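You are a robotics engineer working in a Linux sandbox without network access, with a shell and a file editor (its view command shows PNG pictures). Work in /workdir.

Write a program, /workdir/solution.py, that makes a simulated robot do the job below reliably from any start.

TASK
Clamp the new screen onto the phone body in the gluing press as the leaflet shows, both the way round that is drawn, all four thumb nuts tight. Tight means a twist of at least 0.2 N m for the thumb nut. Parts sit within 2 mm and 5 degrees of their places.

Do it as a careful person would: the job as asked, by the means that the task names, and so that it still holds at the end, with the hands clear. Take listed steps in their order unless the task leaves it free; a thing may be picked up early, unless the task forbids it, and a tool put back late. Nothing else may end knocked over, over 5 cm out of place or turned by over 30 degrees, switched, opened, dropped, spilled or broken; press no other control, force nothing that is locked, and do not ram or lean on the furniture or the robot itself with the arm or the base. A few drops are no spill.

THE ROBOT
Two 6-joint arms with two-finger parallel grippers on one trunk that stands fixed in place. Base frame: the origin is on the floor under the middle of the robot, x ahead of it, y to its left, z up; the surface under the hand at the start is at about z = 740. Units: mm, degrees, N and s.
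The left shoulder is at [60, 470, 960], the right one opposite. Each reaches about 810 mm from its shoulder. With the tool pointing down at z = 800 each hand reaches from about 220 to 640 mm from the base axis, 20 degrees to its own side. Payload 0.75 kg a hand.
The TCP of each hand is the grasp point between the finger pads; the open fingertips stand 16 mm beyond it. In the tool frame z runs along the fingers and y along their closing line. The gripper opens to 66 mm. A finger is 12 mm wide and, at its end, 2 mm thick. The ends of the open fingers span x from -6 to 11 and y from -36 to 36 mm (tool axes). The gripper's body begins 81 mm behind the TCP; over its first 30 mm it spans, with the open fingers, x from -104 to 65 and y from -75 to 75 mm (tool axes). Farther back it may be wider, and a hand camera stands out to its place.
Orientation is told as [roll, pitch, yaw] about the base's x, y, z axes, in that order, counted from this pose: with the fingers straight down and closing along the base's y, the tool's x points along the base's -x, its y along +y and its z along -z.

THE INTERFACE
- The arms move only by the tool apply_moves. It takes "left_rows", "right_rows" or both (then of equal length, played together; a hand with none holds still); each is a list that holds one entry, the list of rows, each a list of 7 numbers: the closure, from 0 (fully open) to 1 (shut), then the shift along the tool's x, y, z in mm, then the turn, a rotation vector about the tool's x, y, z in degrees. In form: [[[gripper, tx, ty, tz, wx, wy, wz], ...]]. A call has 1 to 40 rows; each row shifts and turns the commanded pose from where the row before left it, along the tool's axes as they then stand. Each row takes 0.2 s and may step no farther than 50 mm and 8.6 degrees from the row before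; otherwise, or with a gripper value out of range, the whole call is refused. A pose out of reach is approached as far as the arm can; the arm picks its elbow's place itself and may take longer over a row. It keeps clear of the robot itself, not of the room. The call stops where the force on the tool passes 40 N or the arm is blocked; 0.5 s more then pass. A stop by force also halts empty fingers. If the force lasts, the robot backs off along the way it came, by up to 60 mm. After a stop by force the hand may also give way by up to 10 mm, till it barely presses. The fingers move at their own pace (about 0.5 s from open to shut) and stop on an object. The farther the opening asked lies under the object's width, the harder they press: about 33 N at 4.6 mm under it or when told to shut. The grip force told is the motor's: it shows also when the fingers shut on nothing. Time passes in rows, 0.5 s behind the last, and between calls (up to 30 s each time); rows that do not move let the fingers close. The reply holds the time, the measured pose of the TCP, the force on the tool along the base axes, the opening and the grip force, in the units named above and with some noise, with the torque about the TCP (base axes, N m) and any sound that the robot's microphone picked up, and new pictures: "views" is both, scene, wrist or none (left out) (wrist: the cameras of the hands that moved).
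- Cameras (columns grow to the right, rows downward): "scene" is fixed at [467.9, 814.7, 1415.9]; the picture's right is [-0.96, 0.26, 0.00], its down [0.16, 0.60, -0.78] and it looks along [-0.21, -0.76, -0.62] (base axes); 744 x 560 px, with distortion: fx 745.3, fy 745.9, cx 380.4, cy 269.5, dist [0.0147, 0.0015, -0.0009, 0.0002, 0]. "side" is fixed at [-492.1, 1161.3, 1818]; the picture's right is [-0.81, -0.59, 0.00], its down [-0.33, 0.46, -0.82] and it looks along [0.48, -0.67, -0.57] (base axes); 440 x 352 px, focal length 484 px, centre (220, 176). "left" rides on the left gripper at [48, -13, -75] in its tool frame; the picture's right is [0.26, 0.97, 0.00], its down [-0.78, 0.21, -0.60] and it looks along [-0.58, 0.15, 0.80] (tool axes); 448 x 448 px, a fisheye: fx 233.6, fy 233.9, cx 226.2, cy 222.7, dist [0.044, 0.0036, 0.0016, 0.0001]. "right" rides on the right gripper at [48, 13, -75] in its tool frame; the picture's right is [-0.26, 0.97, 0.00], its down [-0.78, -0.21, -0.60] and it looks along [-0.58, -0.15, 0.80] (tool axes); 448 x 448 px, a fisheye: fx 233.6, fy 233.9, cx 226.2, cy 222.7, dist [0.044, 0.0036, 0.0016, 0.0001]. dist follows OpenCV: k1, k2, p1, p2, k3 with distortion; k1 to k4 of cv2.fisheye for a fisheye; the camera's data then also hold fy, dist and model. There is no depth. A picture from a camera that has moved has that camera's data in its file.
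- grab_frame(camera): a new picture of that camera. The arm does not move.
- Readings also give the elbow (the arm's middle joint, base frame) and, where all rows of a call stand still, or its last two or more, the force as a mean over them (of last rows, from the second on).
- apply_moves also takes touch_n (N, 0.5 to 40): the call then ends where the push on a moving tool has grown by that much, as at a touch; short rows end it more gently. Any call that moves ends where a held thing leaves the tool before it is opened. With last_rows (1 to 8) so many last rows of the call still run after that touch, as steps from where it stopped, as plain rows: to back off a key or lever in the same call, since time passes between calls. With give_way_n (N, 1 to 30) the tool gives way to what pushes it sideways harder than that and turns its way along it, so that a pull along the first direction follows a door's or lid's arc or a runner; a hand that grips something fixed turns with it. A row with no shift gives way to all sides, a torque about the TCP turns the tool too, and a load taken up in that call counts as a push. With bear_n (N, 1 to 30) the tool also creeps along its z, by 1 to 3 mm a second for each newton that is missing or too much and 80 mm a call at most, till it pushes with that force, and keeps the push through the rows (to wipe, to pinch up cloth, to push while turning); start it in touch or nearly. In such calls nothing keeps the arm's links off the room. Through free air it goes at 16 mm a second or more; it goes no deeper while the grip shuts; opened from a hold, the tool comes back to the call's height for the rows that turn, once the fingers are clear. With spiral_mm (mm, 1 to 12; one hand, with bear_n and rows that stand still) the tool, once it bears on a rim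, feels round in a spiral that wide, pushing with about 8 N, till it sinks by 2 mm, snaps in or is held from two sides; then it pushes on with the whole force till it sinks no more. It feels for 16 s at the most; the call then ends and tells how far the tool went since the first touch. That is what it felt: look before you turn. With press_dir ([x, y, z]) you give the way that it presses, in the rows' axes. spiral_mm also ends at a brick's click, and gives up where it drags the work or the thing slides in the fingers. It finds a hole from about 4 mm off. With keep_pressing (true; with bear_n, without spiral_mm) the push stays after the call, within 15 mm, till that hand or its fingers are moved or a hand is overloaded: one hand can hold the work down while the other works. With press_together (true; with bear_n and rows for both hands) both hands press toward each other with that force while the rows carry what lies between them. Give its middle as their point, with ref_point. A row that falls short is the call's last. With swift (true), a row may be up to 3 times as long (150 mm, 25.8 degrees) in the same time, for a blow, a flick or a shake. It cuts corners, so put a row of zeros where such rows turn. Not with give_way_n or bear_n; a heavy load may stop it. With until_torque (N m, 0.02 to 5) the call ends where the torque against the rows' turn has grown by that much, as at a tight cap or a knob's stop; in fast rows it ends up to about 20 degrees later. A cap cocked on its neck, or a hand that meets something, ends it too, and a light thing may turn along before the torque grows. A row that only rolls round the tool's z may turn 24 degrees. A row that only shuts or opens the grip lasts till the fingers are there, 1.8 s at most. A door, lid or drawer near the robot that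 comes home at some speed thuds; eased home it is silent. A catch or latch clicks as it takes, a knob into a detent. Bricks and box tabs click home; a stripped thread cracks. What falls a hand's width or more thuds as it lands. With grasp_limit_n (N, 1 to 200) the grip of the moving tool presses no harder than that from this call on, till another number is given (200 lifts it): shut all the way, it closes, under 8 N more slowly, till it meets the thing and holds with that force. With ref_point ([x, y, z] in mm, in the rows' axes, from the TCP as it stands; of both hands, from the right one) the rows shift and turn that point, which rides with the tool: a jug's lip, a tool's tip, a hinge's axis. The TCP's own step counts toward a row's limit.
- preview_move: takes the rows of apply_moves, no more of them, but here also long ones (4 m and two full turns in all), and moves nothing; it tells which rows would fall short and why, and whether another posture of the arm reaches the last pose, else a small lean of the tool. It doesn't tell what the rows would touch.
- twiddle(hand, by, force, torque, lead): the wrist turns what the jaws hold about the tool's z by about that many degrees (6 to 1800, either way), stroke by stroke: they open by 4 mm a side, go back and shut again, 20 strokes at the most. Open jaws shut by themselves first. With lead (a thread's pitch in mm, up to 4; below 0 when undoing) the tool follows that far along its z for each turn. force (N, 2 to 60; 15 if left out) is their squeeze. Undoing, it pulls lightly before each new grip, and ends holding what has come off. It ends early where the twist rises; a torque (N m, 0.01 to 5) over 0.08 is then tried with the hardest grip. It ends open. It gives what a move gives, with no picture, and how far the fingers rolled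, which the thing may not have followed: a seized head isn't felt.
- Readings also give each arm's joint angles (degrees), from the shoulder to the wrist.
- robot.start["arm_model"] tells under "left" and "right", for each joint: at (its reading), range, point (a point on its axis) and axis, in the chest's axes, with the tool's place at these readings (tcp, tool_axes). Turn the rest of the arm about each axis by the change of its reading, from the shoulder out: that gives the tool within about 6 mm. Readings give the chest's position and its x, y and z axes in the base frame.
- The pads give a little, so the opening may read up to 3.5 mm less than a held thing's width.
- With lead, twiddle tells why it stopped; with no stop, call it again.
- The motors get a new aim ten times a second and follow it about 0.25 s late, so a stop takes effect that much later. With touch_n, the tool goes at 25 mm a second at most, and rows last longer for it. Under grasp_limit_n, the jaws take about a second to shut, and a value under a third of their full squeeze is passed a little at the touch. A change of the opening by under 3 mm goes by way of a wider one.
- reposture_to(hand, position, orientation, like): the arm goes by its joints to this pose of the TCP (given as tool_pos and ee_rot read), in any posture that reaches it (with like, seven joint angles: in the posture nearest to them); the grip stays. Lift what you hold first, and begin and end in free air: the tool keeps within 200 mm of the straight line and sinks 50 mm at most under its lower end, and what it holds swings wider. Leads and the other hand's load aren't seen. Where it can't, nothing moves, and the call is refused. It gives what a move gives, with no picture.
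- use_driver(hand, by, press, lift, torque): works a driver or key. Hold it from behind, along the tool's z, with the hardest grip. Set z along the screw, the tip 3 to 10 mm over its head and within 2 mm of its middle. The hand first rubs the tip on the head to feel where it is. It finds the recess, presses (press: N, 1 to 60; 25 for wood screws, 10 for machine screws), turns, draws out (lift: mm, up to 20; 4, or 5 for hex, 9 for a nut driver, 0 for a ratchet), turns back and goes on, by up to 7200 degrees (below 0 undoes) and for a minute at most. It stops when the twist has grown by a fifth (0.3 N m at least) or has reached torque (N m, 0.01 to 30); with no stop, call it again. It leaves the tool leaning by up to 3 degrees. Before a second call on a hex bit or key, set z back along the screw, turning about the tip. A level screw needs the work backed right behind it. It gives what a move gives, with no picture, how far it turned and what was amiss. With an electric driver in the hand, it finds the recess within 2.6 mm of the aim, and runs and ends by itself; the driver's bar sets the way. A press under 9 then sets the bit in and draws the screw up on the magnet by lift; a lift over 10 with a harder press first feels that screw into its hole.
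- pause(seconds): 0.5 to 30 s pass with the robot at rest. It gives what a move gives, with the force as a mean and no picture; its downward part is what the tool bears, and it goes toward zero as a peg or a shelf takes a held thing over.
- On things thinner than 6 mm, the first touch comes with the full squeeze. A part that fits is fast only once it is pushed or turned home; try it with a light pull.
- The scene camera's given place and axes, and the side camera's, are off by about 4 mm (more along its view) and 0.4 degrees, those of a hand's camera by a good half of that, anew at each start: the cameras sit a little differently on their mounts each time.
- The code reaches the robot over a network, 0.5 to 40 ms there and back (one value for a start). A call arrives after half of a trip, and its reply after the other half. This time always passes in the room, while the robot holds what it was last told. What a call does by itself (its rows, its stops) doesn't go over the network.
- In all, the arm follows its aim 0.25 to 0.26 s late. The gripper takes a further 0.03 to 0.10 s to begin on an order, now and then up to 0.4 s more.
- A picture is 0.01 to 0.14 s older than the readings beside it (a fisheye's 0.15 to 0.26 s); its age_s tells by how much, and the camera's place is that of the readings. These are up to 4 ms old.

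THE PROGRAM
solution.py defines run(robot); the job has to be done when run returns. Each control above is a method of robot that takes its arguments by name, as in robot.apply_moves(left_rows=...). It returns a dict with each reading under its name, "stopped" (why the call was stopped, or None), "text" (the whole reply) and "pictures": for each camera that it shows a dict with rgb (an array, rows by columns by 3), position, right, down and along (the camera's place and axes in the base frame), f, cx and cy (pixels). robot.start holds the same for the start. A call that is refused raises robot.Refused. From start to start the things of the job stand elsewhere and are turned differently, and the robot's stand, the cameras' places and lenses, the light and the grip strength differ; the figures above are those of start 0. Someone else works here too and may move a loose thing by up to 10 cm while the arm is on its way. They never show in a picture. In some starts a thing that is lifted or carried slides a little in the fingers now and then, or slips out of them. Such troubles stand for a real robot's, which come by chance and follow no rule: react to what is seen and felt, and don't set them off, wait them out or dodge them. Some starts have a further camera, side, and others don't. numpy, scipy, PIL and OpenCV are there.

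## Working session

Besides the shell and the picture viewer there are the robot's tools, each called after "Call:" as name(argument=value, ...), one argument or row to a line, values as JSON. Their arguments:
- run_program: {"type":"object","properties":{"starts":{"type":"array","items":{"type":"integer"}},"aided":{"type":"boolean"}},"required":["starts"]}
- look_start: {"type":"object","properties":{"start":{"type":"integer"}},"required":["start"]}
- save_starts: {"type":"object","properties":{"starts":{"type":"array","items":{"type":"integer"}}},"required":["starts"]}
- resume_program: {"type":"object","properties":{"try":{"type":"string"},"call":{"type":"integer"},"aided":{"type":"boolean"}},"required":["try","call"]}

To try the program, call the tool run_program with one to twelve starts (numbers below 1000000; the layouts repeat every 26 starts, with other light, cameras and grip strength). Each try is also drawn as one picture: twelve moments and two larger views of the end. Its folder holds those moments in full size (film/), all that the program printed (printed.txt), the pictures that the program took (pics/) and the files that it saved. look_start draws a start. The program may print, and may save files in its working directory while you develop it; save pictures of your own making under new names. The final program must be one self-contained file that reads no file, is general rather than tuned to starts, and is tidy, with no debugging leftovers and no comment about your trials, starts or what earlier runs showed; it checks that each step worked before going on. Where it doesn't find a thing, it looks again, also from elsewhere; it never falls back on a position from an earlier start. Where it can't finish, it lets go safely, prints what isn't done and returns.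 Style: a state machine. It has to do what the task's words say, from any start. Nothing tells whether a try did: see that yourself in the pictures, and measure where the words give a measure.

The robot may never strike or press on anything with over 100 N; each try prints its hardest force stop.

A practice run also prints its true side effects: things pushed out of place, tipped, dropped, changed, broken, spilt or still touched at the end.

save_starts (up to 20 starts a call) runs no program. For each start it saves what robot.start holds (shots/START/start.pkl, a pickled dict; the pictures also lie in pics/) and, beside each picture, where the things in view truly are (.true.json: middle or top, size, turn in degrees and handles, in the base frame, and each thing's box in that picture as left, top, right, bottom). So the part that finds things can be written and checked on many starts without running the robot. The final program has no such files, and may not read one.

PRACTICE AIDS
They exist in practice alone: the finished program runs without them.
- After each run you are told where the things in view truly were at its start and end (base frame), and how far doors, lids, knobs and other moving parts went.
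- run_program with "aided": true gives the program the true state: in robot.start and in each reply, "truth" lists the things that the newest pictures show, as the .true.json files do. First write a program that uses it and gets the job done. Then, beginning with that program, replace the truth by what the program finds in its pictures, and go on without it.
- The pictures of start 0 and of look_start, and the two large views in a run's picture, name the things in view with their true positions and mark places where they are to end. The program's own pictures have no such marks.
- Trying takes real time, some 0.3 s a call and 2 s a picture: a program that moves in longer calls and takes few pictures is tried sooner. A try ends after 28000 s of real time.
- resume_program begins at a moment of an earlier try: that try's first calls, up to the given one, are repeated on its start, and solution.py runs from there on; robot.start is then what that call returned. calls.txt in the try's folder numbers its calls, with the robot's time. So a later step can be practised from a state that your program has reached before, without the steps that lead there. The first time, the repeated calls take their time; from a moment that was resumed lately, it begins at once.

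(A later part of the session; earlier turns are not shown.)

```bash
cd /workdir && ls && wc -l src/* && cat build.sh && cat dev.py exp.py
```

```text
build.sh
cam.py
dev.py
exp.py
exp_body.py
exp_nut.py
fit5.pkl
fit6.pkl
fw.py
glass.pkl
holdw.pkl
lib
mkres.py
mont.py
pics
plot.py
replay.py
res.py
runs
shots
show.py
solution.py
src
start0
t1.py
t10.py
t11.py
t12.py
t13.py
t14.py
t15.py
t16.py
t17.py
t18.py
t19.py
t2.py
t20.py
t21.py
t22.py
t23.py
t24.py
t25.py
t26.py
t27.py
t28.py
t29.py
t3.py
t30.py
t31.py
t32.py
t33.py
t34.py
t35.py
t36.py
t37.py
t38.py
t39.py
t4.py
t40.py
t41.py
t42.py
t43.py
t44.py
t45.py
t46.py
t47.py
t48.py
t49.py
t5.py
t50.py
t51.py
t52.py
t6.py
t7.py
t8.py
t9.py
v
w17.pkl
z.py
  199 src/a_geometry.py
  205 src/b_view.py
   92 src/c_shapes.py
   93 src/d_world.py
  156 src/e_kinds.py
  228 src/f_find.py
  201 src/g_arm.py
  125 src/h_plan.py
  538 src/i_job.py
 1837 total
#!/bin/bash
# build.sh [experiment files]: dev build; build.sh final: strips dev lines
cd /workdir
if [ "$1" = final ]; then cat src/[a-z]_*.py | grep -v '# DEV' > solution.py
else (cat src/[a-z]_*.py; echo; echo "_ALL_STEPS = STEPS"; [ -n "$1" ] && cat "$@"; cat dev.py) > solution.py; fi
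python -m pyflakes solution.py 2>/dev/null; python -c "import ast;ast.parse(open('solution.py').read())"


# ======== development hooks
import pickle, time, os
np.set_printoptions(precision=2, suppress=True, linewidth=200)
_DEV = {"n": 0, "clock": 0.0, "t0": time.process_time()}


def note(*a, detail=False, show=False):
    s = "%d %.0fs " % (_DEV["n"], _DEV["clock"]) + " ".join("%.2f" % x if isinstance(x, float) else str(x) for x in a)
    with open("notes.txt", "a") as f:
        f.write(s + "\n")
    if show:
        print(s)


def keep(tag, **data):
    with open("keep.pkl", "ab") as f:
        pickle.dump((tag, _DEV["n"], data), f)


def trace(view, tag, kind, fit, extra=None):
    if tag != "find":
        note("   " + tag, kind.name, "%.2f" % fit.share, fit.count, extra / [1, 1, 1, DEG, DEG, DEG])
    keep("trace", what=tag, kind=kind.name, side=view.side, share=fit.share, count=fit.count, extra=extra, X=fit.X,
         marks=getattr(fit, "debug", (np.zeros((0, 2)), []))[:2])


import io, zlib, base64


def _named():
    named = {"kind " + k.name: k for k in PARTS + (PRESS,)}
    named.update({"place %d %d" % (i, j): p for i, step in enumerate(_ALL_STEPS) for j, p in enumerate(step)})
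    named.update({"class " + c.__name__: c for c in (World, Bench, Arm, Thing, Plan)})
    return named


def snapshot(job, state):
    note("STATE", state.__name__)
    ids = {id(v): k for k, v in _named().items()}
    ids[id(job.arms["left"].robot)] = "robot"

    class P(pickle.Pickler):
        def persistent_id(self, o):
            if isinstance(o, dict) and "pictures" in o and "text" in o:
                return "reply"
            return ids.get(id(o))
    f = io.BytesIO()
    P(f).dump(vars(job))
    with open("snap.pkl", "ab") as g:
        pickle.dump((_DEV["n"], state.__name__, zlib.compress(f.getvalue())), g)


def thaw(job, blob):
    named = dict(_named(), robot=job.arms["left"].robot, reply=job.arms["left"].robot.start)

    class U(pickle.Unpickler):
        def persistent_load(self, k):
            return named[k]
    vars(job).update(U(io.BytesIO(zlib.decompress(blob))).load())


def restore(job):
    pass


class Logged:
    def __init__(self, robot):
        self._r = robot
        self.start = robot.start
        self.Refused = robot.Refused
        self._log("start", {}, robot.start)

    def _log(self, name, kw, o):
        d = {k: v for k, v in o.items() if k != "pictures"}
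        d["pictures"] = {k: dict({a: b for a, b in p.items() if a != "rgb"}, png=cv2.imencode(".png", p["rgb"])[1]) for k, p in o["pictures"].items()}
        d["call"] = (name, kw)
        _DEV["clock"] = o.get("clock", _DEV["clock"])
        with open("log.pkl", "ab") as f:
            pickle.dump(d, f)

    def __getattr__(self, name):
        def call(**kw):
            o = getattr(self._r, name)(**kw)
            _DEV["n"] += 1
            self._log(name, kw, o)
            return o
        return call


_run = run


def run(robot):
    try:
        _run(Logged(robot))
    finally:
        print("cpu %.0f s" % (time.process_time() - _DEV["t0"]))

_run0 = run
def run(robot):
    global STEPS
    T = robot.start["truth"]
    T = T if isinstance(T, list) else sum(T.values(), [])
    base = [t for t in T if t["name"] == "press base"][0]
    if base["centre"][1] > 100:
        STEPS = STEPS[1:2] + STEPS[5:]
    _run0(robot)
```

```bash
cd /workdir && cat src/i_job.py
```

```text
# ---------------------------------------------------------------- the job

@dataclass
class Plan:
    """One carry: a thing, the arm and grasp for it, and a place in the press or a spot to take it anew from."""
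    cost: float
    thing: Thing
    side: str
    grasp: np.ndarray
    width: float
    place: Thing = None
    spot: np.ndarray = None


class Job:
    """A state machine: each state is a method that returns the next."""
    PARK = {"left": hand_at(280, 380, 960), "right": hand_at(280, -380, 960)}
    RELAY_COST = 6.0
    PATIENCE = 12                   # setbacks in a row before giving up
    SNUG, TIGHT, AIMED = 0.1, 0.25, 0.35    # twists of a nut (N m): run down, tight with a margin, and aimed for

    def __init__(self, robot):
        self.world = World()
        self.bench = Bench(self.world)
        self.arms = {side: Arm(robot, side, self.world) for side in HANDS}
        self.arm = self.plan = self.hold = self.lost = self.nut = None
        self.parked, self.mishaps, self.shelves = set(), {side: [] for side in HANDS}, []
        self.snug, self.tight, self.tightenings = [], [], 0
        self.press_known, self.surveys, self.setbacks = False, 0, 0

    def run(self):
        state = self.begin
        while state:
            snapshot(self, state)  # DEV
            try:
                state = state()
            except Trouble as trouble:
                note("TROUBLE", trouble, show=True)  # DEV
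                self.setbacks += 1
                state = self.recover if self.setbacks < self.PATIENCE + 4 else None
        for step in STEPS:
            left = [place for place in step if place not in (self.tight if place.kind is NUT else self.bench.placed)]
            if left:
                print(f"Not done: {len(left)} x {left[0].kind.name}")

    # ------------------------------------------------------------ helpers

    def open_places(self):
        return next((left for step in STEPS for left in [[p for p in step if p not in self.bench.placed]] if left), [])

    def planner(self, *but):
        return Planner(self.world, self.bench.heights(but), self.mishaps)

    def travel(self, goal, look=False):
        """Go to a pose over everything that is in the way."""
        arm, points = self.arm, hand_points(max(self.arm.opening, WIDE * (1 - self.arm.closure)))
        if self.hold is not None:
            points = np.vstack([points, carry(self.hold, wireframe(self.plan.thing.kind.pieces, 10))])
        self.parked.discard(arm.side)
        arm.move(*self.planner().route(arm.side, arm.tool, within_reach(arm.side, goal, REACH + 3), points), look=look)
        arm.get_in_step()

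    def use(self, side):
        """Work with this arm from now on; the other keeps out of its way."""
        for other in HANDS:
            if other != side and other not in self.parked:
                self.arm = self.arms[other]
                self.arm.closure = 0.0
                self.travel(self.PARK[other])
                self.parked.add(other)
        self.arm = self.arms.get(side, self.arm)

    def see(self):
        return self.bench.see(self.arm.view())

    def see_press(self, view, placing=None):
        """Take in where the press stands; placing is a place whose part was just put in."""
        bench = self.bench
        if self.press_known:
            placed = list(bench.placed.values())
            if placing and placing.kind is PLATE:
                placed.append(placing)
            glass = next((t.pose for t in placed if t.kind is PLATE), None)
            if self.hold is not None and self.plan.thing.kind is PLATE:
                glass = inv(bench.press) @ self.arm.tool @ self.hold
            if bench.follow(view, "press", assembly(placed, glass)):
                return True
        found = bench.find(view, PRESS)
        if found and found[0].fit.share > 0.7 and found[0].fit.count > 110:
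            bench.adopt(view, "press", found[0])
            self.press_known = True
            return True
        return False

    def gripping(self, width):
        return abs(self.arm.opening - width + 1) < 4.5

    def clamped(self, lying):
        """A thing's pose in the tool's frame once the fingers have centred it from where it lay."""
        off = motion_of(lying @ self.plan.grasp)
        return motion(off * (1, 0, 1, 0.5, 1, 0)) @ inv(self.plan.grasp)

    def see_hold(self):
        """Take in how the thing sits in the fingers, where it may have slid; gives the view without it."""
        view = self.see()
        kind, back = self.plan.thing.kind, inv(self.world.mount[self.arm.side])
        if not self.gripping(self.plan.width):
            raise Trouble(f"the {kind.name} is not in the fingers")
        view.either_way = kind is WASHER
        model, roll = (washer_in_shade, 12) if kind is WASHER else (kind, 1)
        X0, A = back @ self.hold, adjoint(inv(self.hold) @ pose(p=TIP))
        swung = lambda a, b: X0 @ motion(A @ (0, 0, 0, a * DEG, b * DEG, 0))
        fit = view.fit(model, X0, A @ spread(2, 0.5, 1.5, roll / 2, 3, 0.7) @ A.T,
                       view.search(model, [X0], lattice(4.5, 1.5, (-3, 0, 3))), (4, 3, 2, 2))
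        if fit.share < 0.7:
            pitches = np.arange(-18, 19, 6 if kind.small else 2)
            starts = [swung(a, b) for a in ((0, -roll, roll) if kind is WASHER else (0,)) for b in pitches]
            slid = view.fit(model, X0, A @ spread(5, 0.5, 3, roll / 2, 10, 0.7) @ A.T,
                            view.search(model, starts, lattice(7.5, 1.5, (-3, 0, 3))), (4, 3, 2, 2))
            fit = slid if slid.share > fit.share + 0.1 else fit
        trace(view, "hold", kind, fit, motion_of(inv(X0) @ fit.X))  # DEV
        if fit.share > 0.45:
            self.hold = inv(back) @ fit.X
        view.either_way = False
        return view.without(back @ self.hold, kind.patch if kind is PLATE else kind.pieces)

    # ------------------------------------------------------------ finding and choosing

    def begin(self):
        for side, arm in self.arms.items():
            self.bench.calibrated[side] = self.world.calibrate(arm.view())
            arm.get_in_step()
        return self.survey

    def survey(self):
        """Look over the table with both hands' cameras, from other places each time."""
        bench = self.bench
        self.surveys += 1
        if self.surveys > 3:
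            return self.finish
        dx, dy = ((0, 0), (30, 50), (-30, -50))[self.surveys - 1]
        bench.loose = []
        for side, stands in (("left", ((-70, 0, 12), (-130, 190, 5), (-50, 190, 15))),
                             ("right", ((-70, -70, 15), (-140, -220, 5), (-30, -270, 20)))):
            self.use(side)
            self.arm.closure = 0.0
            for x, y, lean in stands:
                x0, y0 = bench.press[:2, 3] if self.press_known else (480, 60)
                self.travel(hand_at(x0 + x + dx, y0 + y + dy, 915, lean), look=True)
                view = self.see()
                self.see_press(view)
                bench.gather(bench.chart(view), PARTS)
        wanted = [place.kind for step in STEPS for place in step if place not in bench.placed]
        ranked = sorted(bench.loose, key=lambda thing: -thing.merit)
        bench.loose = [thing for kind in PARTS for thing in [t for t in ranked if t.kind is kind][:wanted.count(kind)]]
        note("loose", [(t.kind.name[-5:], t.pose[:3, 3].round().tolist(), round(float(t.merit), 1)) for t in bench.loose])  # DEV
        return self.choose if self.press_known else self.survey

    def spots(self, kind):
        """Where a thing may be set down to be taken anew: on the plate or where it lay, or on a free stand."""
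        if not kind.small:
            return [T @ A for shelf, T in self.shelves if shelf is PAD and kind is not PLATE for A in PAD.alike()]
        beds = [t.pose @ pose(p=(0, 0, 8)) for t in self.bench.loose if t.kind is PLATE]
        beds += [T for shelf, T in self.shelves if shelf is PLATE]
        turns = np.arange(12 if kind.period else 1) * 30 * DEG
        spots = [T @ pose(rz(a), (x, 0, 0)) for T in beds[:1] for x in (-72, 72) for a in turns]
        return [T for T in spots if all(apart(T, t.pose) > 45 for t in self.bench.loose if t.kind.small)]

    def best_plan(self, first=None):
        """Share out the step's things among its places; gives the carry of first, or else the cheapest."""
        places, planner = self.open_places(), self.planner()
        kind = places[0].kind
        poses, widths = grasps(kind)
        things = [thing for thing in self.bench.loose if thing.kind is kind]
        takes = [self.planner(thing).takes(kind, thing.pose) for thing in things]
        puts = [2 * planner.puts(kind, self.bench.press @ place.pose) for place in places]
        spots = [(T, planner.puts(kind, T) + self.RELAY_COST, planner.takes(kind, T)) for T in self.spots(kind)]

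        def carry_of(i, j):
            ways = [(takes[i] + puts[j], places[j], None)]
            ways += [(takes[i] + down + (up + puts[j]).min(), None, T) for T, down, up in spots]
            costs, place, spot = min(ways, key=lambda way: way[0].min())
            arm, k = np.unravel_index(costs.argmin(), costs.shape)
            return Plan(min(costs.min(), NEVER), things[i], HANDS[arm], poses[k], widths[k], place, spot)

        table = [[carry_of(i, j) for j in range(len(places))] for i in range(len(things))]
        costs = [[plan.cost - 2 * NEVER * (plan.thing is first) for plan in row] for row in table]
        plan = min((table[i][j] for i, j in zip(*linear_sum_assignment(costs))), key=lambda p: (p.thing is not first, p.cost))
        note("plan", kind.name, plan.thing.pose[:3, 3], plan.side, "cost %.1f lean %.0f width %.0f" % (plan.cost, lean_of(plan.grasp) / DEG, plan.width), "place" if plan.place else "spot", (plan.place.pose if plan.place else plan.spot)[:2, 3])  # DEV
        return plan

    def choose(self):
        """Pick what comes next: a nut to run down, a part to fetch, or a nut to tighten, crosswise."""
        if self.setbacks >= self.PATIENCE:
            return self.finish
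        places, nuts = self.open_places(), [STEPS[-1][k] for k in (0, 2, 1, 3)]
        self.nut = next((nut for nut in nuts if nut in self.bench.placed and nut not in self.snug), None)
        if self.nut:
            return self.screw
        if not places:
            self.nut = next((nut for nut in np.roll(nuts, -self.tightenings) if nut not in self.tight), None)
            return self.tighten if self.nut else self.finish
        if not any(thing.kind is places[0].kind for thing in self.bench.loose):
            return self.survey
        self.plan = self.best_plan()
        return self.approach if self.plan.cost < NEVER else self.survey

    # ------------------------------------------------------------ carrying a part

    def approach(self):
        """Look at the thing from just above, and plan anew with what is seen."""
        plan, bench = self.plan, self.bench
        thing = plan.thing
        self.use(plan.side)
        self.arm.closure = 0.0
        self.travel(shifted(thing.pose @ plan.grasp, 50 * UP), look=True)
        view = self.see()
        find = bench.locate(view, thing)
        if not find:
            bench.loose.remove(thing)
            self.lost = thing
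            return self.seek
        bench.adopt(view, "thing", find)
        note("   found off by", self.world.pose["thing"][:3, 3] - thing.pose[:3, 3], "lean %.0f" % (lean_of(self.world.pose["thing"]) / DEG))  # DEV
        if not thing.kind.period:
            self.world.respin("thing", yaw_of(thing.pose) - yaw_of(self.world.pose["thing"]))
        thing.pose = self.world.pose["thing"]
        self.plan = self.best_plan(thing)
        if self.plan.cost >= NEVER:
            raise Trouble(f"the {thing.kind.name} is out of reach")
        if self.plan.side == plan.side:
            return self.grasp
        self.mishaps[plan.side].append(thing.pose @ plan.grasp)
        return self.approach

    def grasp(self):
        """Come down round the thing, close on it and lift it."""
        plan, arm, world = self.plan, self.arm, self.world
        thing, kind = plan.thing, plan.thing.kind
        goal = lambda: world.pose["thing"] @ plan.grasp
        arm.closure = 1 - gape(plan.width) / WIDE
        above = shifted(goal(), (kind.band[1] - kind.band[0] + 12) * UP)
        if np.linalg.norm(turn_vector(above[:3, :3].T @ arm.tool[:3, :3])) > 20 * DEG:
            self.travel(above, look=True)
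        else:
            arm.move(above, look=True)
        if not self.bench.follow(self.see(), "thing", kind):
            raise Trouble(f"the {kind.name} is not where it was")
        thing.pose = world.pose["thing"]
        self.come_round(goal())
        lying, height = inv(arm.tool) @ thing.pose, arm.tool[2, 3]
        arm.jaws(0, kind.squeeze)
        note("   gripped", arm.opening, motion_of(plan.grasp @ lying) / [1, 1, 1, DEG, DEG, DEG])  # DEV
        if not self.gripping(plan.width):
            raise Trouble(f"the fingers missed the {kind.name}")
        self.hold = self.clamped(lying)
        self.bench.loose.remove(thing)
        arm.rise(28, look=True)
        if arm.tool[2, 3] < height + 8:
            self.hold = None
            raise Trouble(f"the {kind.name} does not come up")
        self.see_hold()
        if not kind.small and not thing.fallen:
            self.shelves.append((kind, thing.pose))
        return self.insert if plan.place else self.lay_down

    def come_round(self, goal):
        """Bring the open fingers down to a grasp."""
        self.arm.move(shifted(goal, 7 * UP), speed=60)
        self.arm.aim(goal, TIP, across=1.4, lean=2.0, yaw=2.0)
        self.arm.lower(goal, TIP, push=5)

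    def lay_down(self):
        """Set the thing on its spot, or else back where it lay, to be taken anew."""
        plan, arm = self.plan, self.arm
        kind, spot = plan.thing.kind, plan.thing.pose if plan.spot is None else plan.spot
        goal, cost = self.planner().best_hold(arm.side, kind, spot, self.hold, plan.width)
        if cost >= NEVER:
            goal = plan.thing.pose @ plan.grasp
        foot = self.hold[:3, 3]
        self.travel(shifted(goal, 22 * UP))
        arm.move(shifted(goal, 7 * UP), speed=60)
        arm.aim(goal, foot, across=2.5, lean=2.5, yaw=4)
        arm.lower(shifted(goal, -8 * UP), foot, push=5)
        note("   laid at", arm.miss(goal, foot))  # DEV
        T = arm.tool @ self.hold
        thing = Thing(kind, pose(rz(yaw_of(T) * (kind.period > 0)), T[:3, 3]))
        self.let_go(plan.width)
        self.bench.loose.append(thing)
        if self.setbacks >= self.PATIENCE:
            return self.finish
        self.plan = self.best_plan(thing)
        return self.approach if self.plan.cost < NEVER else self.choose

    def let_go(self, width, look=False):
        arm = self.arm
        arm.relax()
        self.hold = None
        arm.jaws(gape(width))
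        arm.rise(35, look=look)

    def insert(self):
        """Bring the thing over its place, aim it by eye, and lower it."""
        plan, arm, bench = self.plan, self.arm, self.bench
        kind, planner, place = plan.thing.kind, self.planner(), bench.press @ plan.place.pose
        tool, cost = planner.best_hold(arm.side, kind, shifted(place, 3 * UP), self.hold, plan.width)
        if kind is NUT:
            tool = next(iter(planner.stroke(arm.side, shifted(place, 3 * UP), self.hold)), tool)
        if cost >= NEVER:
            self.setbacks += 1
            return self.lay_down
        seat = shifted(inv(bench.press) @ tool @ self.hold, -3 * UP)
        goal = lambda z: shifted(bench.press @ seat @ inv(self.hold), (z - seat[2, 3]) * UP)
        self.travel(goal(kind.gate + 25), look=True)
        if not self.see_press(self.see_hold()):
            return self.seek_press
        for _ in range(3):
            arm.move(within_reach(arm.side, goal(kind.gate + 8), REACH + 3), speed=60, look=True)
            self.see_press(self.see_hold())
            lowest = kind.gate if kind is NUT else seat[2, 3] + max(0, 0.7 - carry(inv(self.hold), TIP)[2])
            if self.sink(goal, lowest) and (kind is not NUT or self.catch_thread(goal(lowest))):
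                note("   seated", arm.miss(goal(seat[2, 3]), self.hold[:3, 3]))  # DEV
                self.let_go(plan.width, look=True)
                return self.check
            note("   not in", arm.miss(goal(kind.gate), self.hold[:3, 3]))  # DEV
            arm.move(within_reach(arm.side, goal(kind.gate + 18), REACH + 3), speed=60)
        self.setbacks += 1
        return self.insert if self.setbacks % 2 and self.setbacks < self.PATIENCE else self.lay_down

    def sink(self, goal, lowest):
        """Work the held thing down to its lowest height in the press; goal gives the tool's pose for a height."""
        arm, kind, foot = self.arm, self.plan.thing.kind, self.hold[:3, 3]
        lean, yaw = (2.0, 2.0) if kind.small else (1.2, 0.6)
        coax = lambda T, slack: arm.lower(T, foot, slack) or (arm.feel(T, foot, slack) and arm.lower(T, foot, slack))
        arm.aim(goal(kind.gate), foot, across=1.0, lean=lean, yaw=yaw)
        if kind.gate - lowest < 5 and kind is not WASHER:
            missed = arm.lower(goal(lowest - 4), foot) and kind is NUT
            centred = not missed and arm.aim(goal(lowest), foot, across=0.9, lean=2 * lean, yaw=1.5 * yaw, tries=6)
            return centred or (not missed and np.hypot(*arm.miss(goal(lowest), foot)[:2]) < 1.4)
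        if not coax(goal(max(kind.gate - 4, lowest)), 1.0):
            return False
        if kind.gate - lowest > 10:
            arm.move(goal(lowest + 3), speed=30, free=False)
        arm.lower(goal(lowest - 2), foot, push=5)
        return kind is WASHER or arm.miss(goal(lowest), foot)[2] > -1.8 or coax(goal(lowest), 1.8)

    def catch_thread(self, start):
        """Turn the held nut onto its stud, and try it with a light pull."""
        arm = self.arm
        stroke = self.planner().stroke(arm.side, start @ self.hold, self.hold)
        arm.trace([shifted(T, -5 * UP) for T in stroke], free=False)
        note("   first stroke", len(stroke), arm.miss(start, self.hold[:3, 3])[:3], arm.twist)  # DEV
        height = arm.tool[2, 3]
        arm.rise(12, free=False)
        note("   pulled up", arm.tool[2, 3] - height, arm.opening)  # DEV
        return arm.tool[2, 3] - height < 4 and self.gripping(self.plan.width)

    def seating(self, place, heights):
        """How far a part lies from its place (shift and turn), or None if the present picture does not show it there."""
        kind, view = place.kind, self.see()
        self.see_press(view, place)
        press = self.world.expect(view, "press")[0]
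        X0 = press @ place.pose
        view = view.without(press, POSTS if kind not in (WASHER, NUT) else STUD_ENDS * (kind is WASHER), 1)
        play = 2 if kind.period else 0.8
        fit = view.fit(kind, X0, spread(play, play, 4, 1.5, 1.5, 3 if kind.period else 0.01),
                       view.search(kind, [X0], lattice(1.5 * play, play * 0.75, heights)), (4, 3, 2, 2))
        trace(view, "check", kind, fit, motion_of(inv(X0) @ fit.X))  # DEV
        if fit.share < 0.5 or fit.count < 18:
            return None
        off, level = motion_of(inv(X0) @ fit.X), [0, 1, 5]
        if abs(off[2]) < 2.5 and not kind.small:
            off[level] = np.linalg.solve(fit.info[np.ix_(level, level)] + np.eye(3), (fit.info @ off)[level])
        return off

    def accept(self, place, off):
        """Count a part as placed if it lies no farther than this from its place; tells whether it does."""
        unguided = place.kind is PAD and place.pose[2, 3] > BASE_TOP
        if (off is None or np.hypot(*off[:2]) > (1.6 if unguided else 2.5) or np.linalg.norm(off[3:]) > 4 * DEG
                or off[2] > {NUT: 11, WASHER: 4, BLOCK: 3.5}.get(place.kind, 2.5)):
            return False
        self.bench.placed[place] = Thing(place.kind, place.pose @ motion(off * (1, 1, 0, 0, 0, 1) * unguided))
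        self.setbacks = self.surveys = 0
        return True

    def check(self):
        """See that the thing sits in its place, from elsewhere too if need be."""
        place, arm = self.plan.place, self.arm
        for aside in ((0, 0), (-20, 15), (10, -30)):
            if any(aside):
                arm.closure = 0.0
                self.travel(shifted(arm.tool @ pose(p=(*aside, 0)), 10 * UP), look=True)
            if self.accept(place, self.seating(place, (4, 7, 10) if place.kind is NUT else (0, 3, 6, 9))):
                return self.choose
        self.lost = Thing(place.kind, self.bench.press @ place.pose)
        return self.seek

    # ------------------------------------------------------------ the nuts

    def straddle(self):
        """Bring the open fingers round the nut; gives its hold, its stroke in the press's frame, and its height."""
        bench = self.bench
        side, hold, stroke = self.planner(self.nut).best_stroke(bench.press @ self.nut.pose, self.arm.side)
        note("   stroke of", len(stroke), side, "lean %.0f" % (lean_of(hold) / DEG), self.nut.pose[:2, 3])  # DEV
        if len(stroke) < 3:
            raise Trouble("the thumb nut is out of reach")
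        stroke = inv(bench.press) @ stroke
        self.use(side)
        self.arm.closure = 1 - gape(NUT_WIDTH) / WIDE
        self.travel(shifted(bench.press @ stroke[0], 32 * UP), look=True)
        off = self.seating(self.nut, (0, 3, 6, 9))
        height = max(off[2], 0) if off is not None else 0 if self.nut in self.snug else 4
        self.come_round(shifted(bench.press @ stroke[0], height * UP))
        return hold, stroke, height

    def grip_nut(self, squeeze):
        self.arm.jaws(0, squeeze)
        if not self.gripping(NUT_WIDTH):
            raise Trouble("the fingers missed the thumb nut")

    def screw(self):
        """Run the nut down its stud with a light grip, stroke by stroke, till it is snug."""
        hold, stroke, height = self.straddle()
        arm, arc = self.arm, (len(stroke) - 1) * NOTCH
        fast = stroke[::-3 if lean_of(hold) < 5 * DEG else -2][::-1]
        at = lambda poses: [shifted(self.bench.press @ T, height * UP) for T in poses]
        for k in range(int(11 * 2 * np.pi / arc) + 1):
            self.grip_nut(12)
            note("   grip", arm.opening, arm.miss(at(stroke)[0], TIP))  # DEV
            if arm.trace(at(fast), free=False, swift=True, until_torque=self.SNUG) or arm.twist > self.SNUG:
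                break
            note("   turned", arm.twist, arm.lag() / DEG, arm.miss(at(stroke)[-1], TIP)[:3])  # DEV
            height = max(height - PITCH * arc / (2 * np.pi), 0)
            arm.relax()
            arm.jaws(gape(NUT_WIDTH))
            look = (k + 1) % round(4 * np.pi / arc) == 0
            arm.trace(at(fast)[::-1] + at(stroke[:1]), free=False, swift=True, look=look)
            if look:
                off = self.seating(self.nut, (height - 1.5, height + 1.5))
                height = height if off is None else max(off[2], 0)
            miss = arm.miss(at(stroke)[0], TIP)
            note("   back", height, miss)  # DEV
            if miss[2] > 4:
                self.come_round(at(stroke)[0])
            elif np.hypot(*miss[:2]) > 3 or miss[2] < -2.5:
                arm.aim(at(stroke)[0], TIP, across=2, lean=2.5, yaw=4)
                arm.lower(at(stroke)[0], TIP, slack=1.5, push=5)
        else:
            raise Trouble("the thumb nut does not come to its seat")
        note("   snug", arm.twist, joints(arm.side, arm.read)[5] / DEG)  # DEV
        self.let_go(NUT_WIDTH, look=True)
        off = self.seating(self.nut, (0, 3, 6))
        arm.get_in_step()
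        if (height if off is None else off[2]) > 3.5:
            raise Trouble("the thumb nut stuck above its seat")
        self.snug.append(self.nut)
        return self.choose

    def tighten(self):
        """Turn the nut on in small steps with the hardest grip.  If it gives way, the others are tried again."""
        hold, stroke, _ = self.straddle()
        arm, turned, slack, firm = self.arm, 0.0, 0.0, 0
        self.grip_nut(NUT.squeeze)
        while firm < 4 and arm.twist < self.AIMED and turned < min((len(stroke) - 1) * NOTCH, 120 * DEG):
            step = np.clip((self.AIMED + 0.05 - arm.twist) / 0.12, 1, 4) * DEG
            arm.send([arm.command @ hold @ pose(rz(-step)) @ inv(hold)])
            note("   tighten %.1f" % (turned / DEG), arm.twist, arm.lag() / DEG, joints(arm.side, arm.read)[5] / DEG, arm.opening)  # DEV
            turned, firm = turned + step, firm + (arm.twist > self.TIGHT)
            slack = slack if firm else turned
        twist = arm.twist
        self.let_go(NUT_WIDTH)
        if firm < 4 and twist < self.AIMED:
            self.setbacks += 0.5
            if twist < self.SNUG:
                self.snug.remove(self.nut)
            return self.choose
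        self.tightenings += 1
        self.tight = [self.nut] if slack > 12 * DEG and self.tightenings < 12 else self.tight + [self.nut]
        self.setbacks = 0
        return self.choose

    # ------------------------------------------------------------ when something went wrong

    def seek(self):
        """Look for a thing that fell, was moved or lies askew, round where it last was."""
        bench, lost = self.bench, self.lost
        self.setbacks += 1
        self.arm.closure = 0.0
        for dx, dy in ((-90, 0), (-50, 60), (-110, -70)):
            self.travel(hand_at(max(lost.pose[0, 3] + dx, 230), lost.pose[1, 3] + dy, 885), look=True)
            view = self.see()
            self.see_press(view)
            if bench.gather(view, [lost.kind], (0, 1, 16, 32, 48)):
                break
        for thing, place in itertools.product(list(bench.loose), self.open_places()):
            if thing.kind is place.kind and apart(thing.pose, bench.press @ place.pose) < 12:
                note("   in place?", place.pose[:2, 3])  # DEV
                if self.accept(place, self.seating(place, (4, 7, 10) if place.kind is NUT else (0, 3, 6, 9))):
                    bench.loose.remove(thing)
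        return self.choose

    def seek_press(self):
        """With a part in hand, look for the press from higher up; it may have been moved."""
        self.setbacks += 1
        x, y = self.bench.press[:2, 3]
        for dx, dy in ((-110, 0), (-110, 70), (-110, -70)):
            self.travel(hand_at(x + dx, y + dy, 915, 5), look=True)
            if self.see_press(self.see_hold()):
                return self.insert if self.setbacks < self.PATIENCE else self.lay_down
        return self.lay_down

    def recover(self):
        """Come clear, and go on with what the hand still holds, or look for what it has lost."""
        arm = self.arm
        self.mishaps[arm.side].append(arm.tool)
        if self.hold is not None:
            kind = self.plan.thing.kind
            self.lost = Thing(kind, arm.tool @ self.hold)
            arm.jaws(0, kind.squeeze)
            if self.gripping(self.plan.width) and self.setbacks < self.PATIENCE + 2:
                arm.rise(30)
                arm.get_in_step()
                return self.insert if self.plan.place and self.setbacks < self.PATIENCE else self.lay_down
        lost, self.hold = self.hold is not None, None
        arm.jaws(max(arm.opening + 13, WIDE * (1 - arm.closure)))
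        arm.rise(40)
        arm.get_in_step()
        return self.seek if lost else self.choose

    def finish(self):
        """Take both hands clear."""
        self.use(None)


def run(robot):
    Job(robot).run()
```

```bash
cd /workdir && cat src/g_arm.py
```

```text
# ---------------------------------------------------------------- moving an arm

def way(side, start, goal, n):
    """Poses on the straight way, easing in and out; the wrist rolls within its range."""
    roll = joints(side, start)[5], joints(side, goal)[5]
    for k in range(1, n + 1):
        s = k / n
        s = 0.3 * s + 0.7 * s * s * (3 - 2 * s)
        T = pose(turn_onto(start[:3, 2], unit(start[:3, 2] * (1 - s) + goal[:3, 2] * s)) @ start[:3, :3],
                 start[:3, 3] * (1 - s) + goal[:3, 3] * s)
        T = within_reach(side, T, REACH + 5)
        yield T @ pose(rz(roll[0] * (1 - s) + roll[1] * s - joints(side, T)[5]))


class Arm:
    """One arm.  Its joints sag and stick, so each command is led by what the joint has been seen to lag."""
    SAG = np.array([0.0, -1.1, -0.3, 0.0, -0.1, 0.0]) * DEG
    STICK = np.array([0.16, 0.75, 0.35, 0.08, 0.08, 0.08]) * DEG
    CAUTION = np.array([0.5, 0.0, 4.0, 0.3, 0.3, 0.05]) / DEG

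    def __init__(self, robot, side, world):
        self.robot, self.side, self.world = robot, side, world
        self.sag, self.stick = self.SAG, self.STICK.copy()
        self.closure = 0.0
        self.take(robot.start)
        self.command, self.in_step = self.read, False

    @property
    def tool(self):
        return self.world.true(self.side, self.read)

    @property
    def twist(self):
        """The torque (N m) against a clockwise roll of the tool."""
        return -np.dot(self.reply[self.side + "_moment"], self.read[:3, 2])

    def take(self, reply):
        self.reply = reply
        self.read = read_pose(self.side, reply)
        self.opening = reply[self.side + "_opening"]
        self.world.travel(self.side, self.read)

    def get_in_step(self):
        """In free air, make the commanded pose known again."""
        if not self.in_step:
            rpy = Rotation.from_matrix(self.command[:3, :3] @ DOWN).as_euler("xyz", degrees=True)
            with contextlib.suppress(self.robot.Refused):
                self.take(self.robot.reposture_to(hand=self.side, position=self.command[:3, 3].tolist(),
                                                  orientation=rpy.tolist(), like=self.reply[self.side + "_joint angles"]))
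                self.in_step = True

    def send(self, poses, look=False, **options):
        """Command these poses in turn; tells whether a torque ended the move."""
        rows, last, scale = [], self.command, 3 if options.get("swift") else 1
        for T in poses:
            step = motion_of(inv(last) @ T)
            n = int(max(np.linalg.norm(step[:3]) / 48, np.linalg.norm(step[3:]) / (8.4 * DEG)) / scale) + 1
            for k in range(1, n + 1):
                here = last @ motion(step * k / n)
                move = motion_of(inv(rows[-1][0] if rows else last) @ here)
                rows.append((here, [self.closure, *move[:3].tolist(), *(move[3:] / DEG).tolist()]))
            last = T
        for first in range(0, len(rows), 40):
            batch = rows[first:first + 40]
            views = "wrist" if look and first + 40 >= len(rows) else "none"
            try:
                self.take(self.robot.apply_moves(**{self.side + "_rows": [[row for _, row in batch]]}, views=views, **options))
            except self.robot.Refused as refusal:
                raise Trouble(f"a move of the {self.side} arm was refused: {refusal}") from None
            self.command, stopped = batch[-1][0], self.reply["stopped"]
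            if stopped or "out of reach" in self.reply["text"]:
                self.command, self.in_step = self.resting(), False
                note("   stopped", stopped or [l for l in self.reply["text"].split("\n") if "out of reach" in l])  # DEV
                if stopped and "torque grew" in stopped:
                    return True
                raise Trouble(f"the {self.side} arm was stopped: {stopped or 'out of reach'}")
        return False

    def resting(self):
        """The command under which the arm stays where it is."""
        return forward(self.side, joints(self.side, self.read) + self.sag)[0]

    def lag(self):
        return joints(self.side, self.command) - joints(self.side, self.read)

    def trace(self, poses, look=False, free=True, **options):
        """Pass through these poses, one a row; free tells that they end out of touch."""
        side = self.side
        first, lead = joints(side, self.read), self.lag()
        anchor, heading, commands = first.copy(), np.zeros(6), []
        for T in poses:
            q = self.world.reading(side, T)
            moved = np.abs(q - anchor) > 0.15 * DEG
            heading[moved], anchor[moved] = np.sign(q - anchor)[moved], q[moved]
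            lead = np.where(heading == 0, np.clip(lead, self.sag - self.stick, self.sag + self.stick),
                            self.sag + heading * self.stick)
            commands.append(forward(side, q + lead)[0])
        ended = self.send(commands + commands[-1:] * look, look, **options)
        if free and self.in_step:
            off = self.lag() - self.sag
            slid = (np.abs(q - first) > 1.2 * DEG) & (heading == np.sign(q - first))
            error = off - np.where(slid, heading * self.stick, np.clip(off, -self.stick, self.stick))
            error = np.clip(error, -DEG, DEG)
            self.sag = np.clip(self.sag + 0.4 * error, self.SAG - 2 * DEG, self.SAG + 2 * DEG)
            self.stick[1] = np.clip(self.stick[1] + 0.25 * error[1] * heading[1] * slid[1], 0.5 * DEG, 1.1 * DEG)
        return ended

    def move(self, *goals, speed=220.0, look=False, free=True):
        """Go by these poses at no more than speed (mm/s)."""
        start, poses = self.tool, []
        for goal in goals:
            swing = np.linalg.norm(turn_vector(start[:3, :3].T @ goal[:3, :3]))
            swing = max(swing, np.abs(joints(self.side, goal) - joints(self.side, start))[5])
            n = int(1.35 * max(np.linalg.norm(goal[:3, 3] - start[:3, 3]) / (0.2 * speed), swing / (8 * DEG))) + 1
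            poses += way(self.side, start, goal, n)
            start = goal
        self.trace(poses, look, free)

    def rise(self, height, **options):
        self.move(within_reach(self.side, shifted(self.tool, height * UP), REACH + 3), speed=80, **options)

    def miss(self, goal, point):
        """The shift of a point of the tool and the turn (mm, degrees; the room's axes) that are left to the goal."""
        tool = self.tool
        return np.r_[carry(goal, point) - carry(tool, point), turn_vector(goal[:3, :3] @ tool[:3, :3].T) / DEG]

    def leverage(self, point):
        """How each joint shifts a point of the tool and turns the tool, in the units of miss."""
        R, J = self.tool[:3, :3], forward(self.side, joints(self.side, self.read))[1]
        return np.vstack([R @ (J[:3] + np.cross(J[3:].T, point).T), R @ J[3:] / DEG])

    def step_joints(self, step):
        """Turn the joints by these small angles; those with none keep their command."""
        q, old = joints(self.side, self.read), joints(self.side, self.command)
        sliding = q + step + self.sag + np.sign(step) * (self.stick - 0.05 * DEG)
        new = np.where(step > 0, np.maximum(old + 0.7 * step, sliding), np.minimum(old + 0.7 * step, sliding))
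        new = np.where(step == 0, old, new)
        self.send([forward(self.side, (old + new) / 2)[0], forward(self.side, new)[0]])

    def aim(self, goal, point, across, lean=2.0, yaw=1.0, tries=4):
        """Correct till the shoulder alone, lowering the tool, would bring the point within these bounds of the goal."""
        bounds = np.array([across, across, 0.1, lean, lean, yaw])
        for attempt in range(tries + 1):
            J, miss = self.leverage(point), self.miss(goal, point)
            left = (miss - J[:, 1] * miss[2] / J[2, 1]) / bounds
            worst = max(np.hypot(*left[:2]), np.hypot(*left[3:5]), abs(left[5]))
            note("   aim", attempt, left * bounds, "height %.1f" % -miss[2])  # DEV
            if worst <= 1 or attempt == tries:
                return worst <= 1
            J = J / bounds[:, None]
            step = np.linalg.lstsq(np.vstack([J, np.diag(self.CAUTION)]), np.r_[miss / bounds, np.zeros(6)], rcond=None)[0]
            step[np.linalg.norm(J[[0, 1, 3, 4, 5]], axis=0) * np.abs(step) < 0.25] = 0
            step[1] = 0
            self.step_joints(step * (0.7 if attempt else 0.9))

    def lower(self, goal, point, slack=0.7, push=7.0):
        """Lower the point to the goal's height by the shoulder; tells whether it got there before being held up.

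        It is held up when the command has gone on by push (mm) without it.
        """
        pushed, left = 0.0, -self.miss(goal, point)[2]
        for _ in range(12):
            note("   lower: left %.1f pushed %.1f" % (left, pushed), self.miss(goal, point)[:2])  # DEV
            if left <= slack or pushed >= push:
                break
            step = np.clip(0.85 * left, 2.0 + pushed / 2, 4.0)
            self.step_joints(np.array([0, -step / self.leverage(point)[2, 1], 0, 0, 0, 0]))
            sank = left + self.miss(goal, point)[2]
            left, pushed = left - sank, 0.0 if sank > 0.6 * step else pushed + step - sank
        return left <= slack

    def feel(self, goal, point, slack):
        """While bearing down, circle the point ever wider round the goal till it sinks; tells whether it did."""
        J, start = self.leverage(point)[[0, 1, 5], 3:], self.miss(goal, point)
        centre = np.r_[joints(self.side, self.command)[:3], (joints(self.side, self.read) + self.sag)[3:]]
        command = lambda *off: forward(self.side, centre + np.r_[0, 0, 0, np.linalg.solve(J, start[[0, 1, 5]] + off)])[0]
        for rows in np.arange(40).reshape(4, 10):
            self.send([command((1.5 + k / 8) * np.cos(k), (1.5 + k / 8) * np.sin(k), 1.3 * np.sin(0.57 * k)) for k in rows])
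            height = self.miss(goal, point)[2]
            note("   feel", self.miss(goal, point))  # DEV
            if height > min(start[2] + 2.0, -slack):
                break
        self.send([command(0, 0, 0)])
        return self.miss(goal, point)[2] > min(start[2] + 1.5, -slack)

    def relax(self):
        """Stop pushing, so that the hand stays where it is when it lets go."""
        self.send([self.resting()])

    def jaws(self, opening, squeeze=200.0):
        """Open or shut to this width, pressing no harder than squeeze (N)."""
        self.closure = float(np.clip(1 - opening / WIDE, 0, 1))
        self.send([self.command], grasp_limit_n=squeeze)

    def view(self):
        """The hand camera's picture of the present moment."""
        if self.side not in self.reply["pictures"]:
            self.take({**self.reply, "pictures": self.robot.grab_frame(camera=self.side)["pictures"]})
        return View(self.side, self.reply)
```

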